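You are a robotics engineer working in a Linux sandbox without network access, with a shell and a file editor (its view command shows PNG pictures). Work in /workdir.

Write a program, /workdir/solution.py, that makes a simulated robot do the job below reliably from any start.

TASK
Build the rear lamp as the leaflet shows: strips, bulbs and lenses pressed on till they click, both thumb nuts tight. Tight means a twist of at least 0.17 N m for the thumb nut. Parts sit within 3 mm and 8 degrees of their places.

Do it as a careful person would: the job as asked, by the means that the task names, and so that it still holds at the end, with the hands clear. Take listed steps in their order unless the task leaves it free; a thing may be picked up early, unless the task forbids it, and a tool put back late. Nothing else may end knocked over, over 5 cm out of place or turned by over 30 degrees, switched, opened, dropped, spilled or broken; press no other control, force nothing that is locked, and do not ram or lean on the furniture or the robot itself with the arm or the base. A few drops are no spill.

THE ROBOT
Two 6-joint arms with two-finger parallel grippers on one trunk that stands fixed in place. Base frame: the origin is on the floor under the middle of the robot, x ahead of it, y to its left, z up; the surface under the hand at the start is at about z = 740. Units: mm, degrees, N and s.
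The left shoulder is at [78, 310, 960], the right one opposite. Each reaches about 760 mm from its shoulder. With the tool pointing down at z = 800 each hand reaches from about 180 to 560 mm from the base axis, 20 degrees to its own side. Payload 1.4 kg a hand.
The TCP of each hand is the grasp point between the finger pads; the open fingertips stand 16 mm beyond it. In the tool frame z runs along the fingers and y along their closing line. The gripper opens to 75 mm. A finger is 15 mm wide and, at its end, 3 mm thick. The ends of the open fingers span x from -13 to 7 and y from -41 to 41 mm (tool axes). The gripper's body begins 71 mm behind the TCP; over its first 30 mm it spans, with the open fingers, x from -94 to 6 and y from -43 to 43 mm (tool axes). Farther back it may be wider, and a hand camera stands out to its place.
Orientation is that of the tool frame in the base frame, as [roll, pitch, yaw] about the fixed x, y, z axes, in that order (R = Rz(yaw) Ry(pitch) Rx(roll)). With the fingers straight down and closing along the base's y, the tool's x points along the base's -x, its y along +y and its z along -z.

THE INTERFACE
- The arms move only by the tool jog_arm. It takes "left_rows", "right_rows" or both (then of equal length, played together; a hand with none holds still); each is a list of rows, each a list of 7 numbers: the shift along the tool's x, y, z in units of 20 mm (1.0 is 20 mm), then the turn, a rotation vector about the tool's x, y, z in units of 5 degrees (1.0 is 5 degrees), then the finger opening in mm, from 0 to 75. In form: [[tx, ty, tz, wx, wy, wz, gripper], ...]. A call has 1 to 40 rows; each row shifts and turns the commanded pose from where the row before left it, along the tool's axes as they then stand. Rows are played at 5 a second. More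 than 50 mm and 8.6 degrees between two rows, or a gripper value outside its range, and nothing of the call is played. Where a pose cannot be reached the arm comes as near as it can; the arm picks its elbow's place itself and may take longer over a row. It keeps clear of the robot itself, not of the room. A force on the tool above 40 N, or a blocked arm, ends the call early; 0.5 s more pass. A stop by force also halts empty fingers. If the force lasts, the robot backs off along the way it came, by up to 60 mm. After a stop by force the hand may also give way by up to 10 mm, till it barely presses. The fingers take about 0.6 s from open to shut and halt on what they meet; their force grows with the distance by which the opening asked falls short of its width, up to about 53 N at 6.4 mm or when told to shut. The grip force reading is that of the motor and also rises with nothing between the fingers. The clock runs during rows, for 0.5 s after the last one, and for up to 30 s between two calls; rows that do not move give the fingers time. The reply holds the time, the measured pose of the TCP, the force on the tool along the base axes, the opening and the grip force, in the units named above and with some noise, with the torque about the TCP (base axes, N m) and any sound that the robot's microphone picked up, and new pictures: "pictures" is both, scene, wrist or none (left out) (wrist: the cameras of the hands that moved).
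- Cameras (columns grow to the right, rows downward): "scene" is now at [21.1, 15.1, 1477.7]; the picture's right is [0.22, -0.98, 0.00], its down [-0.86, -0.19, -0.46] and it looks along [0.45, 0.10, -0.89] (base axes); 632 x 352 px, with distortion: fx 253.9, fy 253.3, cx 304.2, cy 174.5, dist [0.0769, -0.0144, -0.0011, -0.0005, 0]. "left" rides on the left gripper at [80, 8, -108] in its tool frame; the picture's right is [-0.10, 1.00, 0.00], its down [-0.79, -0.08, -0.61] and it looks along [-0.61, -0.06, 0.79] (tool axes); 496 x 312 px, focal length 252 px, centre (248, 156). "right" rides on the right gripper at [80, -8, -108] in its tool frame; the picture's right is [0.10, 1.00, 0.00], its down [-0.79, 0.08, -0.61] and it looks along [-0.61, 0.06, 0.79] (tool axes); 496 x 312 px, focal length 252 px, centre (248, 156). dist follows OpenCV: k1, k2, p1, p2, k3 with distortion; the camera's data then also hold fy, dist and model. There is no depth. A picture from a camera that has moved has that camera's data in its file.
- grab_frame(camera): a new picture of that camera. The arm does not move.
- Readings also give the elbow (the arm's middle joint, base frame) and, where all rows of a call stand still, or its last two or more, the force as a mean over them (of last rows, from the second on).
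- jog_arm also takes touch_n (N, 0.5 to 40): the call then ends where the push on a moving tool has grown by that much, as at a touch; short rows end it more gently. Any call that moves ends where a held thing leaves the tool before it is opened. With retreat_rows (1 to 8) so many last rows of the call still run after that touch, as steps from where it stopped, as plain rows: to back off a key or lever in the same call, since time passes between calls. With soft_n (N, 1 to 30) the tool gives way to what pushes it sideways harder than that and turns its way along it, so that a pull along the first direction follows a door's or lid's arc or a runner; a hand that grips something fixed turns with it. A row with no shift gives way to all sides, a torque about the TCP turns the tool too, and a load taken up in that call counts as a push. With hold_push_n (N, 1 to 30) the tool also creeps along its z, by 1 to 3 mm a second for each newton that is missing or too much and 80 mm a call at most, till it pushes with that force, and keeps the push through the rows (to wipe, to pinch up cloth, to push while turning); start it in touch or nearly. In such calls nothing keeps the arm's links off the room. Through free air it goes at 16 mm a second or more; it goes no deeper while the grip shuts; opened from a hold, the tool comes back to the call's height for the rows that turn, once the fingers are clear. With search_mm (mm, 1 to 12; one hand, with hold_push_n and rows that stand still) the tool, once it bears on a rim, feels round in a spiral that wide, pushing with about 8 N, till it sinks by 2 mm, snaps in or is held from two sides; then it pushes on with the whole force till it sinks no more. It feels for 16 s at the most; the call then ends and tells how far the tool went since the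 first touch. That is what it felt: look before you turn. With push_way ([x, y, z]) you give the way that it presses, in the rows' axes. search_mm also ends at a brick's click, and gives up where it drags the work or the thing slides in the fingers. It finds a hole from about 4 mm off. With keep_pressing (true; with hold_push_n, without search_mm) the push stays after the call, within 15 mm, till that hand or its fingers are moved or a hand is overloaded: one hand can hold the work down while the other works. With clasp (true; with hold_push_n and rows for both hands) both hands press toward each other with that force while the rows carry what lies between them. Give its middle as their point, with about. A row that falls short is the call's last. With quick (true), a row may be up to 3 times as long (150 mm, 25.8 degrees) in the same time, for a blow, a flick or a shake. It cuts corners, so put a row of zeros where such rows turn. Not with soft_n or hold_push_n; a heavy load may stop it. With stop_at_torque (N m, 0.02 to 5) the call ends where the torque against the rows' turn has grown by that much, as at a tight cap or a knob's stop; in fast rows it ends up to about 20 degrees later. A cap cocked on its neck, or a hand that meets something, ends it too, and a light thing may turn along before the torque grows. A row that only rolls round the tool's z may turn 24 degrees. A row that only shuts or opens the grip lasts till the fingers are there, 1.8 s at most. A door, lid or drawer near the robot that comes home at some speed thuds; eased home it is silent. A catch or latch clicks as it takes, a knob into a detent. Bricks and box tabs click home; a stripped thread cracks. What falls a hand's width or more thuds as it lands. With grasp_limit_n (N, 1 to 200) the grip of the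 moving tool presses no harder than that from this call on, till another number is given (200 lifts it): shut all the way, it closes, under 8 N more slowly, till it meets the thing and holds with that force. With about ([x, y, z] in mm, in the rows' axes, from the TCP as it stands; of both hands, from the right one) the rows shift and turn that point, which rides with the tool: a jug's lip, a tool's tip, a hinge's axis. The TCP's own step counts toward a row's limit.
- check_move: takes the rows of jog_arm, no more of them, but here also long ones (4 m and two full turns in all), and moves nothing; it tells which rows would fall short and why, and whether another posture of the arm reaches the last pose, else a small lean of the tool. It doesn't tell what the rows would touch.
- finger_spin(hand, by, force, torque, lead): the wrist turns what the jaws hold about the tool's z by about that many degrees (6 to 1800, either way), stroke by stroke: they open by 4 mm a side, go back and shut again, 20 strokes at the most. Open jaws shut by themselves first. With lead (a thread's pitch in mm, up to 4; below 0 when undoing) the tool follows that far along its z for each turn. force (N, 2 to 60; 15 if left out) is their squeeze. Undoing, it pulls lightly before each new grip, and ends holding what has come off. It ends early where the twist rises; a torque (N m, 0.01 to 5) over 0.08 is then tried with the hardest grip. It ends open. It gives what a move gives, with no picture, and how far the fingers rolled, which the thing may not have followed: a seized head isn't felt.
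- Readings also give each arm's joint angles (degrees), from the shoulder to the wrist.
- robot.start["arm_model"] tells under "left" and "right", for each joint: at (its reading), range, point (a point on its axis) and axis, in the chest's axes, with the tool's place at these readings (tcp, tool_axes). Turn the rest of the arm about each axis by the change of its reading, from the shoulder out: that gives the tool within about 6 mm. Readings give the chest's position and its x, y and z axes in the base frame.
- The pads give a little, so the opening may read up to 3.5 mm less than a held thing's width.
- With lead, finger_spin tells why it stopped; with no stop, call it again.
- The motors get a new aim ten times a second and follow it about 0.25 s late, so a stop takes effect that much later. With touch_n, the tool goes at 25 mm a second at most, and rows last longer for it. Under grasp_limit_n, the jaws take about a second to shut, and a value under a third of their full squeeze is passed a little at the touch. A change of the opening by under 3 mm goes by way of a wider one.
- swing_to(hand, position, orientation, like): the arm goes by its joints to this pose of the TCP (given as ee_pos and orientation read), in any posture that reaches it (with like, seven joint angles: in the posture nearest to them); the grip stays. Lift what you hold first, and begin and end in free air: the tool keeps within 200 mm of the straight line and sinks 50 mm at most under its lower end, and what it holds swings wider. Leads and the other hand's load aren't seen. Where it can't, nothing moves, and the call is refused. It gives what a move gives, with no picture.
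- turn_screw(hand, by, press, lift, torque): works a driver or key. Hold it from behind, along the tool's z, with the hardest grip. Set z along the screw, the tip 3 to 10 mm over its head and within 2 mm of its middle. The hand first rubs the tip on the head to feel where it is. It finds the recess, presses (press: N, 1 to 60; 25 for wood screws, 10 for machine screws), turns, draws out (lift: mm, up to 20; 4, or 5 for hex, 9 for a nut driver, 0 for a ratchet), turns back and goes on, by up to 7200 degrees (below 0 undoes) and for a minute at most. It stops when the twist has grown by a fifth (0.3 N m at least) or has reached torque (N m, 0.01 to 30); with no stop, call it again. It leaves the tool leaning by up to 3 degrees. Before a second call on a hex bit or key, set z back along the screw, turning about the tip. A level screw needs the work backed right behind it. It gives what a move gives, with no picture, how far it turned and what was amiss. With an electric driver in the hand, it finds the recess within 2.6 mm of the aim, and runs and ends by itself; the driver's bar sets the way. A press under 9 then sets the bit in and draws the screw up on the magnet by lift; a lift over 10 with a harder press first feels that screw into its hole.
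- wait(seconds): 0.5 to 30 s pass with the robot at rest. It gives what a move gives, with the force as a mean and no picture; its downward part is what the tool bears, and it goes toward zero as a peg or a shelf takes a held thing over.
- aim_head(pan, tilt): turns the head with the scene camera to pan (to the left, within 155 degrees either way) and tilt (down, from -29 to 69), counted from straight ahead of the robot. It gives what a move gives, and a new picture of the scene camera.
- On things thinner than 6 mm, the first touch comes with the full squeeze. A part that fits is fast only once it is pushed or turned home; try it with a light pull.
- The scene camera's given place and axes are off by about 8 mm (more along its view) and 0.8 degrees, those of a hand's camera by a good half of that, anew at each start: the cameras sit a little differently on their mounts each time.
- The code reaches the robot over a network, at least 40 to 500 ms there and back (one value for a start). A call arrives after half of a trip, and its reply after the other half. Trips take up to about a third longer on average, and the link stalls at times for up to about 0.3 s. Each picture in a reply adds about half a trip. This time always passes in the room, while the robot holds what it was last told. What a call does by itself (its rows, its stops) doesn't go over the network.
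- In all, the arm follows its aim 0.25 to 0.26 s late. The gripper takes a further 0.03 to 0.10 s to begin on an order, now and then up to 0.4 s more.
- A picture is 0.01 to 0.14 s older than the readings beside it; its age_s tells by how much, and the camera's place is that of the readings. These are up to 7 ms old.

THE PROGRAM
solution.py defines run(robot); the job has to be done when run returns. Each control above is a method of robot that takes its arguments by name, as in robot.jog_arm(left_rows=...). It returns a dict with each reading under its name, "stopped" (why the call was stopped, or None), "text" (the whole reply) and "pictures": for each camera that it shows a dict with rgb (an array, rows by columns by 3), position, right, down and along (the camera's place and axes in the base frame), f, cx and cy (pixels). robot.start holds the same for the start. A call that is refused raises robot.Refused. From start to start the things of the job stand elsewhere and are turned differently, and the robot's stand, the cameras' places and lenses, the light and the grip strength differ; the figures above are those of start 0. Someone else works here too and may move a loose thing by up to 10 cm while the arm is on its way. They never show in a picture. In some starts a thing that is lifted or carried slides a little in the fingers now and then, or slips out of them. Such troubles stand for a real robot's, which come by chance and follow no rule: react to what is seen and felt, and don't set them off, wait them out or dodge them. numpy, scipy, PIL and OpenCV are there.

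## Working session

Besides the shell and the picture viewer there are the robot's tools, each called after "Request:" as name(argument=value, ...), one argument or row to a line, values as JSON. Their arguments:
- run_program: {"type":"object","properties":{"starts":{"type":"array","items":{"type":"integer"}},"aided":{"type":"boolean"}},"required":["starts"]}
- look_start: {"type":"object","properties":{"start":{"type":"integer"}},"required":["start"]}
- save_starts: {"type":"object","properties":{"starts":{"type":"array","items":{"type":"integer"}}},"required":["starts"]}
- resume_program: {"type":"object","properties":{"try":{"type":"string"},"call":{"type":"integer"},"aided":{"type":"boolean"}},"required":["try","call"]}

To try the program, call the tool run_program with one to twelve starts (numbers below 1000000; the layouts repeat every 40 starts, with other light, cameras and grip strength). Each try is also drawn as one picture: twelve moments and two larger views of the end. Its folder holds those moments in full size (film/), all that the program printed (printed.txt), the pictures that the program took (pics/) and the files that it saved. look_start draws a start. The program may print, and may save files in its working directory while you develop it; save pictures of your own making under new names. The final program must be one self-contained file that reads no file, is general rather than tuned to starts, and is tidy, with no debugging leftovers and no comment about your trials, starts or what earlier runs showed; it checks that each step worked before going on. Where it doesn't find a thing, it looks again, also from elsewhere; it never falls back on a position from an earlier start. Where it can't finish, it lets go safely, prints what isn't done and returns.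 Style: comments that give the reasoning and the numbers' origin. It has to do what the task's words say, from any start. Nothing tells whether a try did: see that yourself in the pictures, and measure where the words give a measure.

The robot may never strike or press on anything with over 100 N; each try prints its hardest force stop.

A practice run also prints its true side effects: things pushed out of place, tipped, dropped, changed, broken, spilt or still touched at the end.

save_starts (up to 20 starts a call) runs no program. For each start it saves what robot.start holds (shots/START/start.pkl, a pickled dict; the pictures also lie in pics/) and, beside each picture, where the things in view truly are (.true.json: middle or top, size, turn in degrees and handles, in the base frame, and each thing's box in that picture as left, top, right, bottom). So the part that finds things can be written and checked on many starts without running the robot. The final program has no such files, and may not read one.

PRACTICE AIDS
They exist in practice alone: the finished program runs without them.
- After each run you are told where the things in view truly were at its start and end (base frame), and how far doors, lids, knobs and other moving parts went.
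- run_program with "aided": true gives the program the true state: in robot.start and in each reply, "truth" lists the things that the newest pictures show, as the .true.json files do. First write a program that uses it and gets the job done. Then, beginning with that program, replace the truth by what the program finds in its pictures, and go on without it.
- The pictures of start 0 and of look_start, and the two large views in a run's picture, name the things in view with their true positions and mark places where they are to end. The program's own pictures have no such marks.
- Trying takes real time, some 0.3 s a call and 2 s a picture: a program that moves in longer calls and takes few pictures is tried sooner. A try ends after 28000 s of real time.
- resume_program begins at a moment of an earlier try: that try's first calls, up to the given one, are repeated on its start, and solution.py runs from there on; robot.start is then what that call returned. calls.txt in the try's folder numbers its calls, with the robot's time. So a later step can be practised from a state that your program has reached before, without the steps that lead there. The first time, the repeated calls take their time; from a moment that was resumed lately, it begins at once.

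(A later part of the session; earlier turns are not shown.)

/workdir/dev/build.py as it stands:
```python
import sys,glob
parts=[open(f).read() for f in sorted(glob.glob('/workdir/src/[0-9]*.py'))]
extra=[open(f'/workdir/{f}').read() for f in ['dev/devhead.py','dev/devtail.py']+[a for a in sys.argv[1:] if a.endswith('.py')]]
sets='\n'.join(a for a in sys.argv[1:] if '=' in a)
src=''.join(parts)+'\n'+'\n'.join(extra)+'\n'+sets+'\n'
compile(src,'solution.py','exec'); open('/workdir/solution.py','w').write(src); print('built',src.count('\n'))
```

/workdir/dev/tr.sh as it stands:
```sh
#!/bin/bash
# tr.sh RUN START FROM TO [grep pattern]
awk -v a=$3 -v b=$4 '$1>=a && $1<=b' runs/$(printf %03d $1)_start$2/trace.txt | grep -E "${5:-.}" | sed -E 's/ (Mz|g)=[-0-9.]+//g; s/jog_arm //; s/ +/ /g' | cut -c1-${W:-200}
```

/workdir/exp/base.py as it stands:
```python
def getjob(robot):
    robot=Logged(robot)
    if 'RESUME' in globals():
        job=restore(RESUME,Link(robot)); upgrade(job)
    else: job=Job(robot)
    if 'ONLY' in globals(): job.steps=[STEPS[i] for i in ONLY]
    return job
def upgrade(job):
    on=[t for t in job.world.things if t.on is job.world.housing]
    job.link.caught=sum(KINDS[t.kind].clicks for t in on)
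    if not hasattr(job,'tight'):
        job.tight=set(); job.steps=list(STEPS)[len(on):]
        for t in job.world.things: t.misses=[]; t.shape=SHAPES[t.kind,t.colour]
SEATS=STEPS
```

```bash
cd /workdir; cat dev/devhead.py dev/devtail.py; cat dev/st.py dev/ev.sh; tail -5 exp/e50.py
```

```text
# ---- development only
import pickle, os, time, sys
np.set_printoptions(precision=2,suppress=True,linewidth=170,legacy='1.25')
TRACE=[]; T0=time.time()
def trace(kind,*a):
    if kind=='observe':
        view,thing,x,share,count,surprise=a
        view.fits=getattr(view,'fits',[])+[(str(thing),x,share,count,surprise)]
        TRACE.append(f"   obs {view.eye.name[0]} {thing} n{count} sh{share:.2f} d{surprise:.1f} {x.round(1)}")
    else: TRACE.append(' '.join([kind]+[str(np.round(v,2)) if isinstance(v,(np.ndarray,float)) else str(v) for v in a]))
    if LOG: LOG[0].write(f'{CALLS[0]:4d} '+TRACE[-1]+(f' [{time.time()-T0:.0f}s cpu {time.process_time():.0f} rss {__import__("resource").getrusage(0).ru_maxrss//1024}]' if kind=='CHECKPOINT' else '')+'\n'); LOG[0].flush()
LOG=[]; CALLS=[0]
# ---- development only: logging and checkpoints
class Logged:
    def __init__(s,robot):
        s._r=robot; s.start=robot.start; s.Refused=robot.Refused
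        s._f=open('log.pkl','wb'); s._put('start',{},robot.start); LOG.append(open('trace.txt','w'))
    def _put(s,name,kw,r):
        pickle.dump((CALLS[0],name,kw,r),s._f); s._f.flush()
    def __getattr__(s,name):
        fn=getattr(s._r,name)
        def call(**kw):
            r=fn(**kw); CALLS[0]+=1; s._put(name,kw,r)
            odd=[l for l in r['text'].split('\n') if not l.startswith(('left_','right_','chest','head','t:','stops so far','hardest press')) and 'allow a turn' not in l]
            side='right' if 'right_rows' in kw or kw.get('hand')=='right' else 'left'
            opts={k:(round(v,2) if isinstance(v,float) else v) for k,v in kw.items() if not k.endswith('rows') and k!='pictures'}
            trace(f"{name} {side[0]} {len(kw.get(side+'_rows',[]))} {opts or ''} t={r.get('t')} p={r.get(side+'_ee_pos')} F={r.get(side+'_mean force',r.get(side+'_force'))} Mz={(r.get(side+'_wrist_torque') or [0,0,0])[2]} o={r.get(side+'_opening')} g={r.get(side+'_grip_force')}",*odd)
            return r
        return call
class _P(pickle.Pickler):
    def persistent_id(s,o):
        if isinstance(o,type) and globals().get(o.__name__) is o: return ('c',o.__name__)
        if isinstance(o,Shape):
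            for k,v in SHAPES.items():
                if v is o: return ('s',k)
        if isinstance(o,Link): return ('l',)
        if isinstance(o,View): return ('v',)
class _U(pickle.Unpickler):
    def persistent_load(s,p): return globals()[p[1]] if p[0]=='c' else SHAPES[p[1]] if p[0]=='s' else s.link if p[0]=='l' else None
def checkpoint(job,name=''):
    with open(f'ck_{CALLS[0]}.pkl','wb') as f: _P(f).dump(job)
    trace('CHECKPOINT',name)
def restore(path,link):
    with open(path,'rb') as f:
        u=_U(f); u.link=link; CALLS[0]=int(path.split('_')[-1][:-4]); return u.load()
def true_pose(t):
    return pose((*t['centre'][:2],t['centre'][2]-t['size'][2]/2),(0,0,t['yaw']))
def compare(job,part,seat):
    """estimated against true pose of a held part, relative to its seat"""
    checkpoint(job,f'{part} over')
    tr=job.link.reply.get('truth') or []
    H=[t for t in tr if t['name']=='lamp housing']
    if H: job.trueH=pose((*H[0]['centre'][:2],TABLE),(0,0,H[0]['yaw']))
    if not hasattr(job,'trueH'): return
    H=job.trueH
    if abs(wrap(heading(H[:3,0])-heading(job.world.housing.T[:3,0])))>90: H=H@spin(180)
    E=inv(job.world.housing.T)@part.pose
    C=[inv(H)@true_pose(t) for t in tr if t['name'].endswith(part.kind)]
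    if not C: return
    T=min(C,key=lambda T:norm(T[:3,3]-E[:3,3])); mid=put(E,(0,0,KINDS[part.kind].top/2))-UP*KINDS[part.kind].top/2
    if norm(T[:3,3]-E[:3,3])<20: trace('COMPARE',str(part),mid-T[:3,3],0. if part.round else wrap(heading(E[:3,0])-heading(T[:3,0]),180))
# st.py RUN : how insertions went, by kind: o = new look, x = miss, d = down without click, + = in
import sys,glob,re,collections
S=collections.defaultdict(list)
for run in sys.argv[1:]:
  for d in sorted(glob.glob(f'/workdir/runs/{int(run):03d}_*')):
    cur=None; seq=''; err=''
    for l in open(d+'/trace.txt'):
        m=re.search(r'CHECKPOINT (?:\w+ )?(\w+) over',l)
        if m: cur=m.group(1); seq+='o'; first=l.split()[0] if seq=='o' else first
        if 'COMPARE' in l and not err: err=re.sub(r'\s+',' ',l.split('COMPARE')[1].split('[')[1]).strip()
        if ' pressed ' in l: seq+='+' if 'True True' in l else 'd' if 'True False' in l else 'x'
        if ' seated' in l or (" TROUBLE" in l and seq):
            S[cur].append((seq+('' if 'seated' in l else '!'),d.split('start')[1]+':'+first,err)); seq=''; err=''
for k,v in S.items():
    print(k,dict(collections.Counter(s for s,_,_ in v)))
    print('   ',' | '.join(f'{w} {s} [{e}' for s,w,e in v if s not in('o+','odo+'))[:1100])
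#!/bin/bash
# ev.sh RUN START FROM TO : the events of a run on one line
awk -v a=${3:-0} -v b=${4:-9999} '$1>=a && $1<=b' runs/$(printf %03d $1)_start$2/trace.txt | grep -E "TROUBLE|plan|CHECKPOINT|heard" | sed -E 's/jog_arm.*heard:/~/; s/CHECKPOINT/CK/; s/\[[0-9]*s cpu.*//; s/stopped in.*//; s/\.[0-9]*//g; s/ +/ /g; s/ 7[34][0-9] ?\]/]/g' | awk '{printf "%s;", $0} END {print ""}' | cut -c1-${W:-1500}
            checkpoint(job,'laid')
            for s in list(job.steps): job.persist(job.do_step)
            print('bulbs on')
    except Trouble as e: print('GAVE UP',e)
    job.persist(job.withdraw,tries=2)
```

```bash
cd /workdir; python dev/build.py exp/base.py; rm -rf src_046; cp -r src src_046
```

```text
built 2683
```

Request:
run_program(
  starts=[400,401,402,403,404,405,406,407,408,409,410,411],
)

```text
start 400: the program ran to its end; ended at 1695 s after 712 calls; force stops 0; side effects: none; picture: runs/046_start400/film.png
truly, at the start (base frame, mm): lamp housing middle [435.0, 150.0, 764.0], turned -90.0 degrees; reflector cup middle [550.0, 251.0, 747.0], turned -39.0 degrees; reflector cup middle [522.0, 471.0, 747.0], turned 138.0 degrees; reflector cup middle [577.0, -154.0, 747.0], turned -86.0 degrees; reflector cup middle [578.0, 25.0, 747.0], turned 146.0 degrees; bezel middle [299.0, 129.0, 744.0], turned 91.0 degrees; orange bulb middle [336.0, -102.0, 757.0], turned 132.0 degrees; orange lens middle [431.0, 419.0, 760.0], turned -159.0 degrees; red bulb middle [556.0, -266.0, 757.0], turned -157.0 degrees; red lens middle [618.0, 500.0, 760.0], turned -163.0 degrees; white bulb middle [375.0, -73.0, 757.0], turned 111.0 degrees; clear lens middle [252.0, 453.0, 760.0], turned 125.0 degrees; red bulb middle [379.0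, -198.0, 757.0], turned -54.0 degrees; red lens middle [463.0, 556.0, 760.0], turned 178.0 degrees; thumb nut middle [533.0, 118.0, 747.0], turned 91.0 degrees; reflex strip middle [357.0, 574.0, 747.0], turned 152.0 degrees
truly, at the end (base frame, mm): lamp housing middle [436.0, 150.0, 764.0], turned -91.0 degrees; reflector cup middle [454.0, 113.0, 771.0], turned 18.0 degrees; bezel middle [454.0, 150.0, 771.0], turned 89.0 degrees; orange lens middle [455.0, 261.0, 784.0], turned 172.0 degrees; red lens middle [454.0, 187.0, 784.0], turned 150.0 degrees; white bulb middle [454.0, 113.0, 781.0], turned 91.0 degrees; clear lens middle [454.0, 113.0, 784.0], turned 65.0 degrees; red lens middle [453.0, 39.0, 784.0], turned 106.0 degrees; thumb nut middle [456.0, 325.0, 783.0], turned 92.0 degrees; reflex strip middle [396.0, 251.0, 771.0], turned 89.0 degrees; thumb nut middle [452.0, -25.0, 783.0], turned 86.0 degrees; reflex strip middle [394.0, 51.0, 771.0], turned 89.0 degrees
The lamp is built.

start 401: the program ran to its end; ended at 1549 s after 692 calls; force stops 0; side effects: none; picture: runs/046_start401/film.png
truly, at the start (base frame, mm): lamp housing middle [365.0, 285.0, 764.0], turned -89.0 degrees; reflector cup middle [500.0, 524.0, 747.0], turned -40.0 degrees; reflector cup middle [522.0, 66.0, 747.0], turned -146.0 degrees; reflector cup middle [250.0, -109.0, 747.0], turned 108.0 degrees; bezel middle [223.0, 289.0, 744.0], turned -92.0 degrees; orange bulb middle [459.0, -112.0, 757.0], turned 8.0 degrees; orange lens middle [373.0, 563.0, 760.0], turned -136.0 degrees; red bulb middle [310.0, -73.0, 757.0], turned 99.0 degrees; red lens middle [265.0, 661.0, 760.0], turned -95.0 degrees; white bulb middle [192.0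, 41.0, 757.0], turned 129.0 degrees; clear lens middle [232.0, 539.0, 760.0], turned -5.0 degrees; red bulb middle [445.0, -26.0, 757.0], turned -126.0 degrees; red lens middle [497.0, 717.0, 760.0], turned 168.0 degrees; thumb nut middle [536.0, -3.0, 747.0], turned 102.0 degrees; reflex strip middle [356.0, 744.0, 747.0], turned 145.0 degrees; thumb nut middle [503.0, 280.0, 747.0], turned 76.0 degrees
truly, at the end (base frame, mm): lamp housing middle [366.0, 286.0, 764.0], turned -89.0 degrees; reflector cup middle [384.0, 250.0, 771.0], turned 123.0 degrees; bezel middle [384.0, 286.0, 771.0], turned -89.0 degrees; orange lens middle [382.0, 398.0, 784.0], turned -163.0 degrees; red lens middle [383.0, 324.0, 784.0], turned -159.0 degrees; white bulb middle [385.0, 250.0, 781.0], turned -90.0 degrees; clear lens middle [385.0, 250.0, 784.0], turned -77.0 degrees; red lens middle [386.0, 176.0, 784.0], turned 93.0 degrees; thumb nut middle [387.0, 112.0, 783.0], turned -2.0 degrees; reflex strip middle [323.0, 386.0, 771.0], turned 91.0 degrees; thumb nut middle [381.0, 462.0, 783.0], turned 71.0 degrees; reflex strip middle [327.0, 186.0, 771.0], turned 91.0 degrees
the cup isn't where it was; trying again
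the cup isn't where it was; trying again
the fingers don't get to the bezel; trying again
The lamp is built.

start 402: the program ran to its end; ended at 1692 s after 792 calls; force stops 0; side effects: none; picture: runs/046_start402/film.png
truly, at the start (base frame, mm): lamp housing middle [450.0, 305.0, 764.0], turned -90.0 degrees; reflector cup middle [648.0, 601.0, 747.0], turned -117.0 degrees; reflector cup middle [568.0, 372.0, 747.0], turned 5.0 degrees; reflector cup middle [610.0, -44.0, 747.0], turned 175.0 degrees; reflector cup middle [500.0, 31.0, 747.0], turned -47.0 degrees; bezel middle [315.0, 278.0, 744.0], turned -94.0 degrees; orange bulb middle [257.0, 10.0, 757.0], turned 133.0 degrees; orange lens middle [433.0, 661.0, 760.0], turned 176.0 degrees; red bulb middle [333.0, 40.0, 757.0], turned 76.0 degrees; red lens middle [462.0, 570.0, 760.0], turned 123.0 degrees; white bulb middle [579.0, 13.0, 757.0], turned 63.0 degrees; clear lens middle [317.0, 514.0, 760.0], turned -96.0 degrees; red bulb middle [588.0, 185.0, 757.0], turned -172.0 degrees; red lens middle [654.0, 707.0, 760.0], turned 117.0 degrees; thumb nut middle [574.0, 278.0, 747.0], turned -138.0 degrees; thumb nut middle [564.0, -104.0, 747.0], turned -147.0 degrees
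truly, at the end (base frame, mm): lamp housing middle [451.0, 305.0, 764.0], turned -90.0 degrees; reflector cup middle [469.0, 268.0, 771.0], turned -5.0 degrees; bezel middle [469.0, 304.0, 771.0], turned -90.0 degrees; orange lens middle [469.0, 416.0, 784.0], turned 149.0 degrees; red lens middle [469.0, 342.0, 784.0], turned 92.0 degrees; white bulb middle [469.0, 268.0, 781.0], turned 89.0 degrees; clear lens middle [469.0, 268.0, 784.0], turned -138.0 degrees; red lens middle [468.0, 194.0, 784.0], turned 71.0 degrees; thumb nut middle [470.0, 480.0, 783.0], turned -49.0 degrees; reflex strip middle [410.0, 405.0, 771.0], turned -90.0 degrees; thumb nut middle [468.0, 130.0, 783.0], turned -104.0 degrees; reflex strip middle [410.0, 205.0, 771.0], turned -90.0 degrees
the strip isn't where it was; trying again
The lamp is built.

start 403: the program ran to its end; ended at 1607 s after 786 calls; force stops 0; side effects: none; picture: runs/046_start403/film.png
truly, at the start (base frame, mm): lamp housing middle [529.0, 199.0, 764.0], turned 91.0 degrees; reflector cup middle [521.0, 516.0, 747.0], turned -104.0 degrees; reflector cup middle [613.0, 483.0, 747.0], turned -121.0 degrees; reflector cup middle [418.0, -96.0, 747.0], turned -7.0 degrees; reflector cup middle [359.0, -317.0, 747.0], turned 109.0 degrees; bezel middle [315.0, 179.0, 744.0], turned -86.0 degrees; orange bulb middle [627.0, -239.0, 757.0], turned -173.0 degrees; orange lens middle [399.0, 468.0, 760.0], turned 59.0 degrees; red bulb middle [460.0, -30.0, 757.0], turned -178.0 degrees; red lens middle [401.0, 634.0, 760.0], turned 93.0 degrees; white bulb middle [397.0, 97.0, 757.0], turned 38.0 degrees; clear lens middle [412.0, 313.0, 760.0], turned 82.0 degrees; red bulb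 middle [417.0, 23.0, 757.0], turned 177.0 degrees; red lens middle [609.0, 598.0, 760.0], turned 48.0 degrees; thumb nut middle [517.0, -54.0, 747.0], turned 107.0 degrees; reflex strip middle [300.0, 455.0, 747.0], turned -108.0 degrees
truly, at the end (base frame, mm): lamp housing middle [528.0, 201.0, 764.0], turned 90.0 degrees; reflector cup middle [510.0, 238.0, 771.0], turned -134.0 degrees; bezel middle [510.0, 201.0, 771.0], turned -90.0 degrees; orange lens middle [511.0, 90.0, 784.0], turned 29.0 degrees; red lens middle [511.0, 164.0, 784.0], turned 33.0 degrees; white bulb middle [510.0, 238.0, 781.0], turned 91.0 degrees; clear lens middle [510.0, 238.0, 784.0], turned 143.0 degrees; red lens middle [510.0, 312.0, 784.0], turned 17.0 degrees; thumb nut middle [511.0, 26.0, 783.0], turned 75.0 degrees; reflex strip middle [570.0, 101.0, 771.0], turned 90.0 degrees; thumb nut middle [510.0, 376.0, 783.0], turned 158.0 degrees; reflex strip middle [569.0, 301.0, 771.0], turned 90.0 degrees
the strip doesn't show clearly; trying again
the strip isn't where it was; trying again
the fingers don't get to the orange lens; trying again
The lamp is built.

start 404: the program ran to its end; ended at 1728 s after 789 calls; force stops 0; side effects: none; picture: runs/046_start404/film.png
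truly, at the start (base frame, mm): lamp housing middle [385.0, 250.0, 764.0], turned -90.0 degrees; reflector cup middle [363.0, 533.0, 747.0], turned -33.0 degrees; reflector cup middle [437.0, 618.0, 747.0], turned -112.0 degrees; reflector cup middle [549.0, -207.0, 747.0], turned -105.0 degrees; reflector cup middle [455.0, -269.0, 747.0], turned -40.0 degrees; bezel middle [230.0, 224.0, 744.0], turned -87.0 degrees; orange bulb middle [533.0, -106.0, 757.0], turned 20.0 degrees; orange lens middle [506.0, 344.0, 760.0], turned -111.0 degrees; red bulb middle [510.0, 218.0, 757.0], turned -79.0 degrees; white bulb middle [294.0, 220.0, 757.0], turned -14.0 degrees; clear lens middle [532.0, 664.0, 760.0], turned -73.0 degrees; red bulb middle [508.0, 167.0, 757.0], turned 91.0 degrees; red lens middle [234.0, 480.0, 760.0], turned 66.0 degrees; thumb nut middle [535.0, -15.0, 747.0], turned -112.0 degrees; reflex strip middle [455.0, 519.0, 747.0], turned -127.0 degrees; thumb nut middle [465.0, 1.0, 747.0], turned -92.0 degrees
truly, at the end (base frame, mm): lamp housing middle [387.0, 251.0, 764.0], turned -91.0 degrees; reflector cup middle [404.0, 215.0, 771.0], turned -76.0 degrees; bezel middle [405.0, 251.0, 771.0], turned -90.0 degrees; orange lens middle [406.0, 362.0, 784.0], turned -112.0 degrees; red lens middle [405.0, 288.0, 784.0], turned 13.0 degrees; white bulb middle [404.0, 214.0, 781.0], turned 87.0 degrees; clear lens middle [404.0, 214.0, 784.0], turned -133.0 degrees; red lens middle [404.0, 140.0, 784.0], turned 7.0 degrees; thumb nut middle [403.0, 76.0, 783.0], turned -83.0 degrees; reflex strip middle [347.0, 352.0, 771.0], turned -91.0 degrees; thumb nut middle [406.0, 426.0, 783.0], turned -81.0 degrees; reflex strip middle [345.0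, 152.0, 771.0], turned -91.0 degrees
the strip doesn't go in; trying again
the cup isn't where it was; trying again
the orange bulb doesn't show clearly; trying again
the nut doesn't show clearly; trying again
the nut doesn't show clearly; trying again
the nut isn't where it was; trying again
The lamp is built.

start 405: the program ran to its end; ended at 1746 s after 699 calls; force stops 0; side effects: none; picture: runs/046_start405/film.png
truly, at the start (base frame, mm): lamp housing middle [365.0, 282.0, 764.0], turned -95.0 degrees; reflector cup middle [501.0, 471.0, 747.0], turned -5.0 degrees; reflector cup middle [492.0, 546.0, 747.0], turned -21.0 degrees; reflector cup middle [252.0, -131.0, 747.0], turned 127.0 degrees; reflector cup middle [470.0, -150.0, 747.0], turned -121.0 degrees; bezel middle [223.0, 297.0, 744.0], turned -95.0 degrees; orange bulb middle [553.0, 232.0, 757.0], turned 63.0 degrees; orange lens middle [394.0, 595.0, 760.0], turned 167.0 degrees; red bulb middle [544.0, 369.0, 757.0], turned -79.0 degrees; red lens middle [227.0, 538.0, 760.0], turned -4.0 degrees; white bulb middle [449.0, -19.0, 757.0], turned -135.0 degrees; clear lens middle [480.0, 710.0, 760.0], turned 129.0 degrees; red bulb middle [360.0, -142.0, 757.0], turned 180.0 degrees; red lens middle [279.0, 666.0, 760.0], turned 8.0 degrees; thumb nut middle [592.0, 98.0, 747.0], turned 165.0 degrees; reflex strip middle [267.0, 775.0, 747.0], turned 42.0 degrees
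truly, at the end (base frame, mm): lamp housing middle [366.0, 283.0, 764.0], turned -95.0 degrees; reflector cup middle [380.0, 244.0, 771.0], turned -36.0 degrees; bezel middle [384.0, 281.0, 771.0], turned -95.0 degrees; orange lens middle [394.0, 392.0, 784.0], turned 131.0 degrees; red lens middle [388.0, 318.0, 784.0], turned -53.0 degrees; white bulb middle [381.0, 244.0, 781.0], turned -97.0 degrees; clear lens middle [381.0, 245.0, 784.0], turned 79.0 degrees; red lens middle [375.0, 171.0, 784.0], turned -66.0 degrees; thumb nut middle [369.0, 107.0, 783.0], turned 113.0 degrees; reflex strip middle [317.0, 187.0, 771.0], turned -95.0 degrees; thumb nut middle [400.0, 456.0, 783.0], turned 143.0 degrees; reflex strip middle [334.0, 386.0, 771.0], turned -95.0 degrees
the cup isn't where it was; trying again
the fingers don't get to the bezel; trying again
the fingers don't get to the bezel; trying again
The lamp is built.

start 406: the program ran to its end; ended at 1626 s after 737 calls; force stops 0; side effects: none; picture: runs/046_start406/film.png
truly, at the start (base frame, mm): lamp housing middle [519.0, 296.0, 764.0], turned 85.0 degrees; reflector cup middle [429.0, 623.0, 747.0], turned 179.0 degrees; reflector cup middle [352.0, 38.0, 747.0], turned -89.0 degrees; reflector cup middle [669.0, 20.0, 747.0], turned -115.0 degrees; bezel middle [350.0, 304.0, 744.0], turned -101.0 degrees; orange bulb middle [371.0, -144.0, 757.0], turned 117.0 degrees; orange lens middle [526.0, 577.0, 760.0], turned -53.0 degrees; red bulb middle [618.0, -73.0, 757.0], turned -148.0 degrees; red lens middle [340.0, 780.0, 760.0], turned -180.0 degrees; white bulb middle [667.0, -56.0, 757.0], turned 112.0 degrees; clear lens middle [303.0, 548.0, 760.0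], turned -17.0 degrees; red bulb middle [403.0, 21.0, 757.0], turned 119.0 degrees; red lens middle [644.0, 646.0, 760.0], turned -78.0 degrees; thumb nut middle [538.0, 21.0, 747.0], turned -93.0 degrees; reflex strip middle [308.0, 665.0, 747.0], turned 55.0 degrees; thumb nut middle [309.0, -183.0, 747.0], turned 174.0 degrees
truly, at the end (base frame, mm): lamp housing middle [518.0, 296.0, 764.0], turned 85.0 degrees; reflector cup middle [503.0, 334.0, 771.0], turned 144.0 degrees; bezel middle [500.0, 296.0, 771.0], turned -95.0 degrees; orange lens middle [490.0, 187.0, 784.0], turned -90.0 degrees; red lens middle [496.0, 260.0, 784.0], turned 117.0 degrees; white bulb middle [503.0, 334.0, 781.0], turned -99.0 degrees; clear lens middle [503.0, 334.0, 784.0], turned -54.0 degrees; red lens middle [510.0, 408.0, 784.0], turned -57.0 degrees; thumb nut middle [484.0, 123.0, 783.0], turned -118.0 degrees; reflex strip middle [568.0, 391.0, 771.0], turned -95.0 degrees; thumb nut middle [516.0, 471.0, 783.0], turned -133.0 degrees; reflex strip middle [549.0, 192.0, 771.0], turned 85.0 degrees
The lamp is built.

start 407: the program ran to its end; ended at 1676 s after 718 calls; force stops 0; side effects: none; picture: runs/046_start407/film.png
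truly, at the start (base frame, mm): lamp housing middle [480.0, 225.0, 764.0], turned -95.0 degrees; reflector cup middle [463.0, 492.0, 747.0], turned -97.0 degrees; reflector cup middle [610.0, 338.0, 747.0], turned 97.0 degrees; reflector cup middle [579.0, -159.0, 747.0], turned 62.0 degrees; reflector cup middle [340.0, -237.0, 747.0], turned 7.0 degrees; bezel middle [297.0, 245.0, 744.0], turned -87.0 degrees; orange bulb middle [584.0, 170.0, 757.0], turned -2.0 degrees; orange lens middle [597.0, 646.0, 760.0], turned 102.0 degrees; red bulb middle [640.0, 109.0, 757.0], turned -109.0 degrees; red lens middle [592.0, 516.0, 760.0], turned 24.0 degrees; white bulb middle [636.0, -42.0, 757.0], turned 87.0 degrees; clear lens middle [364.0, 522.0, 760.0], turned -153.0 degrees; red bulb middle [497.0, -63.0, 763.0], turned -124.0 degrees; red lens middle [445.0, 622.0, 760.0], turned -121.0 degrees; thumb nut middle [570.0, -89.0, 747.0], turned 96.0 degrees; reflex strip middle [273.0, 515.0, 747.0], turned -90.0 degrees
truly, at the end (base frame, mm): lamp housing middle [480.0, 226.0, 764.0], turned -95.0 degrees; reflector cup middle [495.0, 187.0, 771.0], turned 131.0 degrees; bezel middle [498.0, 225.0, 771.0], turned -95.0 degrees; orange lens middle [508.0, 335.0, 784.0], turned 67.0 degrees; red lens middle [501.0, 261.0, 784.0], turned -5.0 degrees; clear lens middle [495.0, 187.0, 784.0], turned 141.0 degrees; red lens middle [488.0, 114.0, 784.0], turned 175.0 degrees; thumb nut middle [514.0, 398.0, 783.0], turned -136.0 degrees; reflex strip middle [448.0, 329.0, 771.0], turned -95.0 degrees; thumb nut middle [482.0, 50.0, 783.0], turned 149.0 degrees; reflex strip middle [430.0, 130.0, 771.0], turned 85.0 degrees
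The lamp is built.

start 408: the program ran to its end; ended at 1795 s after 878 calls; force stops 0; side effects: none; picture: runs/046_start408/film.png
truly, at the start (base frame, mm): lamp housing middle [473.0, 116.0, 764.0], turned -93.0 degrees; reflector cup middle [442.0, 597.0, 747.0], turned -8.0 degrees; reflector cup middle [458.0, 404.0, 747.0], turned -145.0 degrees; reflector cup middle [592.0, -184.0, 747.0], turned 67.0 degrees; bezel middle [341.0, 103.0, 744.0], turned -91.0 degrees; orange bulb middle [396.0, -217.0, 757.0], turned 35.0 degrees; orange lens middle [368.0, 389.0, 760.0], turned 160.0 degrees; red bulb middle [608.0, -1.0, 757.0], turned -148.0 degrees; red lens middle [300.0, 562.0, 760.0], turned -42.0 degrees; white bulb middle [539.0, -127.0, 757.0], turned -111.0 degrees; clear lens middle [621.0, 397.0, 760.0], turned -54.0 degrees; red bulb middle [379.0, -387.0, 757.0], turned -92.0 degrees; red lens middle [631.0, 548.0, 760.0], turned -45.0 degrees; thumb nut middle [378.0, -303.0, 747.0], turned 159.0 degrees; reflex strip middle [274.0, 423.0, 747.0], turned -90.0 degrees; thumb nut middle [620.0, -77.0, 747.0], turned -26.0 degrees
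truly, at the end (base frame, mm): lamp housing middle [474.0, 118.0, 764.0], turned -93.0 degrees; reflector cup middle [490.0, 79.0, 771.0], turned 82.0 degrees; bezel middle [492.0, 117.0, 771.0], turned -94.0 degrees; orange lens middle [499.0, 228.0, 784.0], turned 130.0 degrees; red lens middle [495.0, 154.0, 784.0], turned -73.0 degrees; white bulb middle [490.0, 80.0, 781.0], turned -94.0 degrees; clear lens middle [490.0, 80.0, 784.0], turned -91.0 degrees; red lens middle [486.0, 6.0, 784.0], turned -6.0 degrees; thumb nut middle [482.0, -58.0, 783.0], turned 67.0 degrees; reflex strip middle [428.0, 21.0, 771.0], turned 86.0 degrees; thumb nut middle [503.0, 292.0, 783.0], turned 26.0 degrees; reflex strip middle [439.0, 220.0, 771.0], turned 86.0 degrees
the strip isn't where it was; trying again
the strip isn't where it was; trying again
the cup doesn't go in; trying again
The lamp is built.

start 409: the program ran to its end; ended at 1803 s after 740 calls; force stops 0; side effects: none; picture: runs/046_start409/film.png
truly, at the start (base frame, mm): lamp housing middle [415.0, 167.0, 764.0], turned -92.0 degrees; reflector cup middle [505.0, 477.0, 747.0], turned -95.0 degrees; reflector cup middle [565.0, 341.0, 747.0], turned -89.0 degrees; reflector cup middle [572.0, -7.0, 747.0], turned 123.0 degrees; reflector cup middle [291.0, -255.0, 747.0], turned -59.0 degrees; bezel middle [258.0, 180.0, 744.0], turned -91.0 degrees; orange bulb middle [223.0, -138.0, 757.0], turned -163.0 degrees; orange lens middle [631.0, 496.0, 760.0], turned 25.0 degrees; red bulb middle [530.0, 152.0, 757.0], turned 83.0 degrees; red lens middle [283.0, 578.0, 760.0], turned 139.0 degrees; white bulb middle [273.0, -124.0, 757.0], turned -8.0 degrees;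 clear lens middle [340.0, 422.0, 760.0], turned -79.0 degrees; red bulb middle [221.0, -37.0, 757.0], turned -82.0 degrees; red lens middle [433.0, 529.0, 760.0], turned 171.0 degrees; thumb nut middle [372.0, -241.0, 747.0], turned 152.0 degrees; reflex strip middle [505.0, 606.0, 747.0], turned -77.0 degrees
truly, at the end (base frame, mm): lamp housing middle [414.0, 167.0, 764.0], turned -92.0 degrees; reflector cup middle [431.0, 130.0, 771.0], turned 166.0 degrees; bezel middle [432.0, 167.0, 771.0], turned -92.0 degrees; orange lens middle [437.0, 277.0, 784.0], turned 11.0 degrees; red lens middle [434.0, 203.0, 784.0], turned 73.0 degrees; white bulb middle [431.0, 129.0, 781.0], turned 85.0 degrees; clear lens middle [431.0, 129.0, 784.0], turned -127.0 degrees; red lens middle [428.0, 56.0, 784.0], turned 107.0 degrees; thumb nut middle [425.0, -8.0, 783.0], turned -152.0 degrees; reflex strip middle [378.0, 269.0, 771.0], turned 87.0 degrees; thumb nut middle [439.0, 341.0, 783.0], turned -140.0 degrees; reflex strip middle [370.0, 69.0, 771.0], turned -93.0 degrees
the cup isn't where it was; trying again
the bulb's blade can't be made out; trying again
the red bulb isn't where it was; trying again
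The lamp is built.

start 410: the program ran to its end; ended at 1535 s after 694 calls; force stops 0; side effects: none; picture: runs/046_start410/film.png
truly, at the start (base frame, mm): lamp housing middle [433.0, 222.0, 764.0], turned -90.0 degrees; reflector cup middle [579.0, 343.0, 747.0], turned -169.0 degrees; reflector cup middle [526.0, 541.0, 747.0], turned -134.0 degrees; reflector cup middle [247.0, -32.0, 747.0], turned -84.0 degrees; reflector cup middle [387.0, -310.0, 747.0], turned 110.0 degrees; bezel middle [274.0, 205.0, 744.0], turned -94.0 degrees; orange bulb middle [545.0, -109.0, 757.0], turned -119.0 degrees; orange lens middle [430.0, 484.0, 760.0], turned -87.0 degrees; red bulb middle [292.0, 254.0, 757.0], turned -83.0 degrees; red lens middle [263.0, 627.0, 760.0], turned -5.0 degrees; white bulb middle [344.0, 203.0, 757.0], turned -78.0 degrees; clear lens middle [305.0, 521.0, 760.0], turned 125.0 degrees; red bulb middle [321.0, 120.0, 757.0], turned -168.0 degrees; red lens middle [392.0, 674.0, 760.0], turned 84.0 degrees; thumb nut middle [539.0, 183.0, 747.0], turned 109.0 degrees; reflex strip middle [501.0, 652.0, 747.0], turned 72.0 degrees
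truly, at the end (base frame, mm): lamp housing middle [434.0, 223.0, 764.0], turned -89.0 degrees; reflector cup middle [453.0, 186.0, 771.0], turned -39.0 degrees; bezel middle [452.0, 224.0, 771.0], turned -90.0 degrees; orange lens middle [451.0, 334.0, 784.0], turned -114.0 degrees; red lens middle [451.0, 260.0, 784.0], turned -46.0 degrees; white bulb middle [452.0, 186.0, 781.0], turned -87.0 degrees; clear lens middle [452.0, 186.0, 784.0], turned 65.0 degrees; red lens middle [453.0, 112.0, 784.0], turned 3.0 degrees; thumb nut middle [450.0, 398.0, 783.0], turned 108.0 degrees; reflex strip middle [392.0, 323.0, 771.0], turned 90.0 degrees; thumb nut middle [453.0, 48.0, 783.0], turned 129.0 degrees; reflex strip middle [394.0, 123.0, 771.0], turned 90.0 degrees
the red lens isn't where it was; trying again
The lamp is built.

start 411: the program ran to its end; ended at 1477 s after 718 calls; force stops 0; side effects: none; picture: runs/046_start411/film.png
truly, at the start (base frame, mm): lamp housing middle [385.0, 250.0, 764.0], turned -90.0 degrees; reflector cup middle [511.0, 390.0, 747.0], turned 143.0 degrees; reflector cup middle [188.0, 442.0, 747.0], turned -18.0 degrees; reflector cup middle [576.0, -79.0, 747.0], turned -148.0 degrees; reflector cup middle [489.0, -27.0, 747.0], turned -130.0 degrees; bezel middle [249.0, 162.0, 744.0], turned -86.0 degrees; orange bulb middle [520.0, 236.0, 757.0], turned 16.0 degrees; orange lens middle [513.0, 305.0, 760.0], turned 32.0 degrees; red bulb middle [545.0, 55.0, 757.0], turned -175.0 degrees; red lens middle [512.0, 499.0, 760.0], turned 28.0 degrees; white bulb middle [331.0, -200.0, 757.0], turned 122.0 degrees; clear lens middle [507.0, 684.0, 760.0], turned 134.0 degrees; red bulb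 middle [505.0, -90.0, 757.0], turned 98.0 degrees; red lens middle [227.0, 705.0, 760.0], turned 64.0 degrees; thumb nut middle [198.0, -175.0, 747.0], turned -178.0 degrees; reflex strip middle [210.0, 577.0, 747.0], turned 176.0 degrees
truly, at the end (base frame, mm): lamp housing middle [387.0, 250.0, 764.0], turned -90.0 degrees; reflector cup middle [404.0, 213.0, 771.0], turned -100.0 degrees; bezel middle [405.0, 251.0, 771.0], turned -90.0 degrees; orange lens middle [405.0, 361.0, 784.0], turned 46.0 degrees; red lens middle [405.0, 287.0, 784.0], turned 12.0 degrees; white bulb middle [405.0, 213.0, 781.0], turned 89.0 degrees; clear lens middle [405.0, 213.0, 784.0], turned 74.0 degrees; red lens middle [405.0, 139.0, 784.0], turned -24.0 degrees; thumb nut middle [405.0, 75.0, 783.0], turned 89.0 degrees; reflex strip middle [346.0, 350.0, 771.0], turned -90.0 degrees; thumb nut middle [405.0, 425.0, 783.0], turned -180.0 degrees; reflex strip middle [346.0, 150.0, 771.0], turned -90.0 degrees
The lamp is built.
```

```bash
cd /workdir; python dev/st.py 46; for s in 400 401 402 403 404 405 406 407 408 409 410 411; do echo "== $s"; grep -E " twist |tapped" runs/046_start$s/trace.txt | awk '{ if ($2=="twist") t=t" "$3; else n++ } END {print "taps",n}' ; grep -E " twist " runs/046_start$s/trace.txt | awk '$3>=0.205{printf "%s:%s ", $1,$3} END {print ""}'; grep -cE "pop" runs/046_start$s/trace.txt; tail -3 runs/046_start$s/printed.txt | tr '\n' '|'; echo; done
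```

```text
strip {'o+': 23, 'ox+': 1, 'ododod!': 1}
    403:85 ox+ [ | 404:60 ododod! [
cup {'o+': 45, 'ox+': 2, 'oxxxxxoxxxxxoxxxxx!': 1, 'oxx+': 1}
    403:140 ox+ [ | 404:213 ox+ [ | 408:144 oxxxxxoxxxxxoxxxxx! [ | 408:276 oxx+ [
bulb {'o+': 45, 'ox+': 2, 'oxx+': 1}
    404:285 ox+ [ | 407:220 ox+ [ | 408:377 oxx+ [
lens {'o+': 42, 'odo+': 5, 'odox+': 1}
    406:314 odox+ [
bezel {'o+': 11, 'ox+': 1}
    405:386 ox+ [
nut {'o+': 20, 'oxxx+': 1, 'ox+': 2, 'oxx+': 1}
    403:564 oxxx+ [ | 405:494 ox+ [ | 408:661 ox+ [ | 411:455 oxx+ [
== 400
taps 6
568:0.21 679:0.21 685:0.24 
15
The lamp is built.|
== 401
taps 5
621:0.23 663:0.21 669:0.23 
11
the cup isn't where it was; trying again|the fingers don't get to the bezel; trying again|The lamp is built.|
== 402
taps 12
650:0.24 748:0.21 
14
the strip isn't where it was; trying again|The lamp is built.|
== 403
taps 8
698:0.21 704:0.24 760:0.24 
10
the strip isn't where it was; trying again|the fingers don't get to the orange lens; trying again|The lamp is built.|
== 404
taps 5
710:0.21 716:0.25 766:0.21 
12
the nut doesn't show clearly; trying again|the nut isn't where it was; trying again|The lamp is built.|
== 405
taps 4
614:0.22 679:0.23 
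7
the fingers don't get to the bezel; trying again|the fingers don't get to the bezel; trying again|The lamp is built.|
== 406
taps 4
653:0.23 717:0.22 
8
The lamp is built.|
== 407
taps 9
577:0.21 630:0.23 683:0.22 
17
The lamp is built.|
== 408
taps 11
784:0.22 836:0.23 
17
the strip isn't where it was; trying again|the cup doesn't go in; trying again|The lamp is built.|
== 409
taps 4
653:0.22 720:0.22 
16
the bulb's blade can't be made out; trying again|the red bulb isn't where it was; trying again|The lamp is built.|
== 410
taps 11
588:0.21 594:0.22 653:0.22 
15
the red lens isn't where it was; trying again|The lamp is built.|
== 411
taps 4
600:0.21 606:0.24 698:0.22 
9
The lamp is built.|
```

View /workdir/runs/046_start404/film.png

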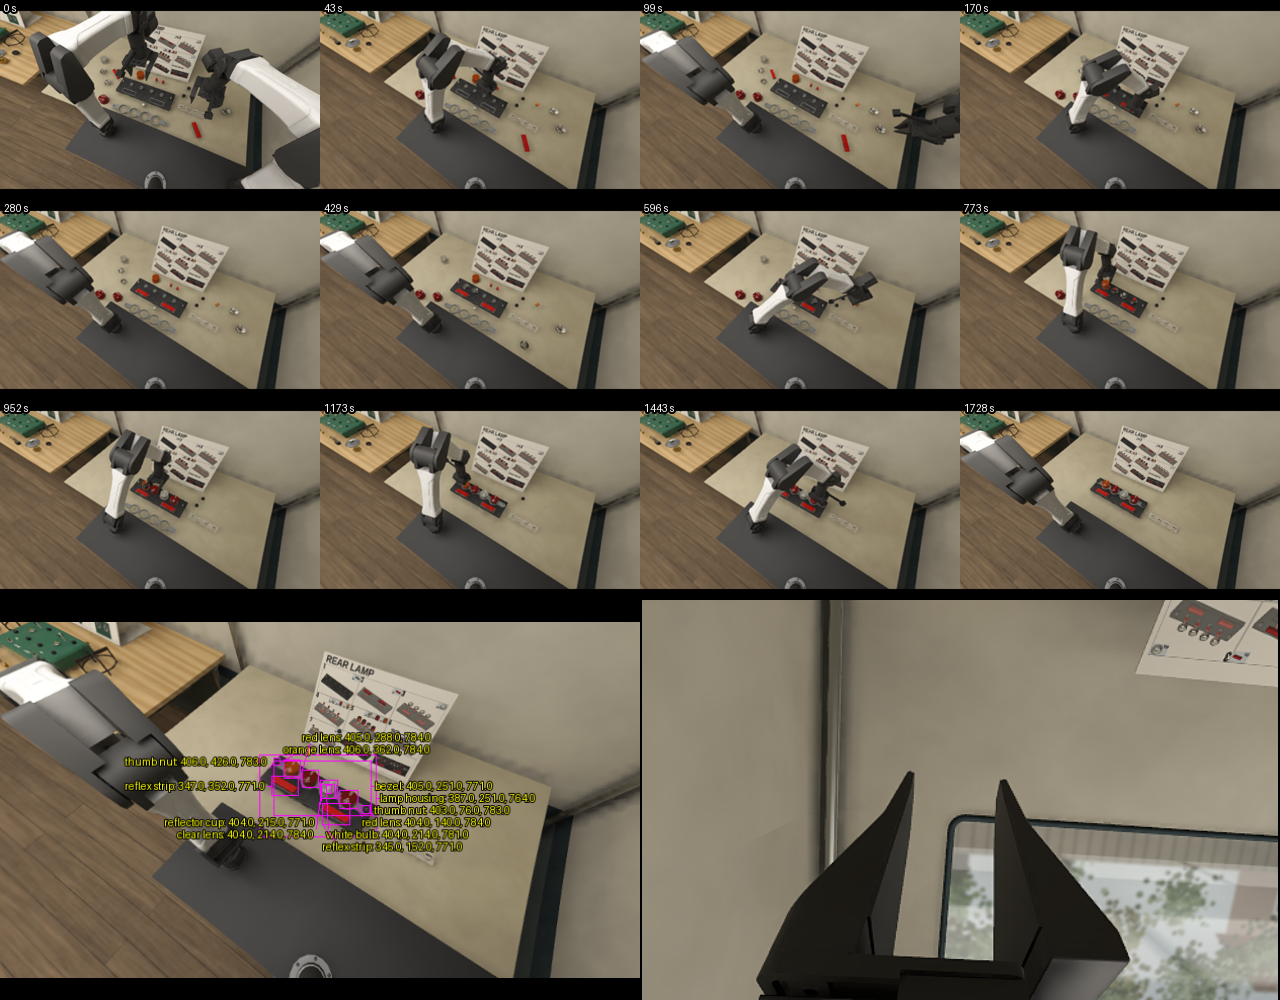

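```bash
cd /workdir; W=170 dev/tr.sh 46 404 56 112 'lower|pressed|TROUBLE|heard|plan|seated|try' | cut -c1-150 | head -70; echo; W=170 dev/tr.sh 46 408 136 160 | cut -c1-170 | head -60
```

```text
 60 try 0.0 0.0 0.0
 62 lower 8.5 [ 0.5 0.1 8.93 0.02 -0.06 -0.08] 0.73
 63 lower 5.5 [-1.24 0.26 5.64 -0.08 -0.06 0.12] 0.02
 64 lower 2.5 [ 0.07 0.17 3.25 0.02 -0.06 0.02] 0.77
 65 lower -0.5 [ 0.46 -0.19 -0.04 -0.08 -0.06 0.02] 1.5
 66 lower -3.5 [-0.97 0.25 -1.05 0.03 0.24 0.03] 5.54
 67 lower -6.5 [-1.28 -0.03 -1.66 0.14 0.53 0.03] 9.21
 68 lower -9.5 [-1.56 -0.32 -2.39 -0.05 0.73 0.04] 17.41
 73 lower -2.39 [-0.85 0.21 -2.03 -0.07 0.04 0.12] 0.14
 74 lower -5.39 [-0.74 0.2 -2.65 -0.07 0.24 0.13] 5.07
 75 lower -8.39 [-1.33 0.23 -3.75 0.04 0.43 0.13] 12.3
 75 pressed True False -1.9
 79 try 0.0 0.0 0.0
 81 lower 8.5 [-0.39 0.19 9.42 -0.03 0.06 0.23] 0.96
 82 lower 5.5 [-0.71 0.12 6.05 0.07 0.05 0.24] 0.71
 83 lower 2.5 [ 0.29 -0.06 2.85 -0.03 0.06 0.13] 0.7
 84 lower -0.5 [ 0.29 -0.03 0.17 0.07 0.05 0.04] 1.5
 85 lower -3.5 [-0.84 0.22 -1.28 -0.01 0.55 0.15] 7.7
 86 lower -6.5 [-0.89 -0.05 -2.57 0.09 0.65 0.05] 8.72
 87 lower -9.5 [-1.18 -0.16 -3.78 0.1 0.85 0.06] 15.33
 87 pressed True False -1.48
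 91 try 0.0 0.0 0.0
 93 lower 8.5 [ 0.07 -0.43 8.11 -0.34 -0.07 -0.16] 0.45
 94 lower 5.5 [ 0.77 0.59 5.33 -0.24 -0.08 -0.15] 0.58
 95 lower 2.5 [ 0.06 1.13 2.85 -0.14 -0.08 -0.05] 0.4
 96 lower -0.5 [-0.36 0.68 0.06 -0.24 -0.07 -0.05] 0.77
 97 lower -3.5 [-0.43 0.24 -0.83 -0.03 0.11 -0.14] 6.51
 98 lower -6.5 [-1.07 0.19 -2.06 -0.11 0.42 -0.24] 14.45
 98 pressed True False 0.11
 100 TROUBLE the strip doesn't go in
 104 lower 4 [ 1.14 0.41 3.22 0.01 -0.07 0.41] 0.0
 105 lower 1 [ 0.19 0.44 0.54 -0.09 -0.07 0.31] 2.09
 106 lower -2 [ 0.18 0.29 0.05 -0.09 -0.07 0.31] 6.32
 110 plan strip right direct 20.0 [241.21 -24.46 740.03]

 136 l 20 t=327.0 p=[76.0, 513.5, 982.8] F=[-0.2, 2.5, 1.1] o=51.5
 137 r 15 t=330.7 p=[610.0, -308.4, 814.5] F=[-3.5, 0.0, 0.1] o=57.4
 137 obs r housing n0 sh0.00 d0.0 [0. 0. 0. 0. 0. 0.]
 137 recognise cup None [ 647.19 -323.33] 0.78 0.83
 137 obs r cup n69 sh0.82 d4.4 [-0.7 -4.8 0.7 -0.5 -0. -0.1]
 138 r 4 t=332.3 p=[630.6, -323.6, 779.3] F=[-3.1, -0.1, 0.9] o=57.4
 138 obs r housing n0 sh0.00 d0.0 [0. 0. 0. 0. 0. 0.]
 138 obs r cup n67 sh0.71 d1.3 [ 0.4 -0.8 0.3 -0.2 -0. 0. ]
 139 r 5 t=334.1 p=[638.5, -327.0, 760.9] F=[-4.56, 0.62, 0.8] o=57.4
 139 at grip [ 1.55 -0.99 -0.42 0.07 0.01 0.3 ]
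 140 r 2 {'grasp_limit_n': 30} t=335.8 p=[638.7, -327.1, 760.8] F=[-0.66, 0.09, 0.82] o=43.9
 141 r 2 t=336.8 p=[638.0, -327.2, 769.9] F=[-0.2, -0.5, -1.6] o=43.9
 142 r 3 t=338.0 p=[634.6, -327.1, 795.0] F=[8.4, 0.7, -1.8] o=43.9
 143 r 16 t=342.0 p=[488.4, 68.3, 827.4] F=[2.6, 1.9, -0.1] o=43.9
 143 obs r housing n169 sh0.81 d2.9 [-3. 1.2 2.4 0.2 0.6 -0.3]
 143 obs r cup n67 sh0.71 d1.1 [-0.9 0.1 0.2 -0.2 -0.7 -0. ]
 144 r 4 t=343.6 p=[488.7, 74.7, 804.4] F=[-0.8, -0.5, 0.1] o=43.9
 144 obs r housing n119 sh0.74 d4.2 [-2.7 0.1 -0.1 0. 0.4 0.1]
 144 obs r cup n67 sh0.64 d0.3 [-0.2 0.1 0.1 0. -0. -0. ]
 144 obs r cup n67 sh0.63 d0.2 [-0.8 0.2 0.4 0.1 0.1 -0.2]
 144 CHECKPOINT cup over [359s cpu 53 rss 132]
 144 try 0.0 0.0 0.0
 145 r 1 t=344.6 p=[489.3, 75.6, 801.5] F=[-1.1, -1.6, 0.8] o=43.9
 146 r 5 t=346.2 p=[490.8, 76.7, 799.3] F=[-1.41, -1.16, 0.68] o=43.9
 146 lower 13.6 [ 0.7 0.32 14.5 -0. 0.17 -0.13] 0.68
 147 r 5 t=347.9 p=[491.1, 76.8, 796.3] F=[0.71, 0.69, 2.58] o=43.9
 147 lower 10.6 [ 1.01 0.19 11.51 -0.02 0.07 -0.23] 2.58
 148 r 5 t=349.5 p=[491.1, 76.9, 795.8] F=[1.72, 2.11, 5.89] o=43.9
 148 lower 7.6 [ 1.2 0.25 11.05 -0.06 -0.33 -0.23] 5.89
 148 pressed False False 11.93
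 149 r 2 t=350.5 p=[492.2, 77.8, 796.4] F=[-2.9, -2.5, 1.2] o=43.9
 150 r 2 t=351.6 p=[492.7, 78.9, 800.1] F=[-3.3, -2.7, -2.2] o=43.9
 150 try -1.2 0.0 0.0
 151 r 1 t=352.4 p=[489.7, 77.2, 800.0] F=[3.4, 2.6, 0.2] o=43.9
 152 r 5 t=354.0 p=[489.0, 75.4, 797.9] F=[0.92, 1.07, -0.23] o=43.9
 152 lower 13.6 [-0.39 0.19 13.1 -0.08 0.28 -0.18] -0.23
 153 r 5 t=355.7 p=[488.7, 74.6, 795.2] F=[-0.27, -0.17, 1.04] o=43.9
 153 lower 10.6 [-1.19 -0.2 10.39 -0.07 0.38 -0.18] 1.04
 154 r 5 t=357.3 p=[488.7, 74.3, 794.4] F=[-4.35, -3.79, 3.25] o=43.9
 154 lower 7.6 [-1.42 -0.44 9.58 -0.06 0.48 -0.28] 3.25
 155 r 5 t=358.9 p=[488.2, 75.1, 793.6] F=[-0.55, -0.57, 6.29] o=43.9
 155 lower 4.6 [-1.31 0.48 8.77 -0.13 0.58 -0.23] 6.29
 155 pressed False False 9.71
 156 r 2 t=359.9 p=[487.3, 74.7, 793.8] F=[1.2, 0.9, -0.3] o=43.9
 157 r 2 t=361.0 p=[486.7, 74.4, 800.1] F=[-1.4, -0.8, -1.0] o=43.9
 157 try -0.4 -0.8 0.0
 158 r 1 t=361.8 p=[490.9, 74.5, 802.2] F=[-2.5, -1.6, -0.5] o=43.9
 159 r 6 t=363.6 p=[490.5, 74.8, 800.2] F=[-0.56, -0.21, 0.63] o=43.9
 159 lower 13.6 [-0.14 -0.26 15.42 -0.02 0.07 -0.23] 0.63
 160 r 5 t=365.3 p=[490.5, 74.4, 797.2] F=[-0.29, -0.06, 0.98] o=43.9
 160 lower 10.6 [-0.43 -0.55 12.42 -0.01 0.07 -0.23] 0.98
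```

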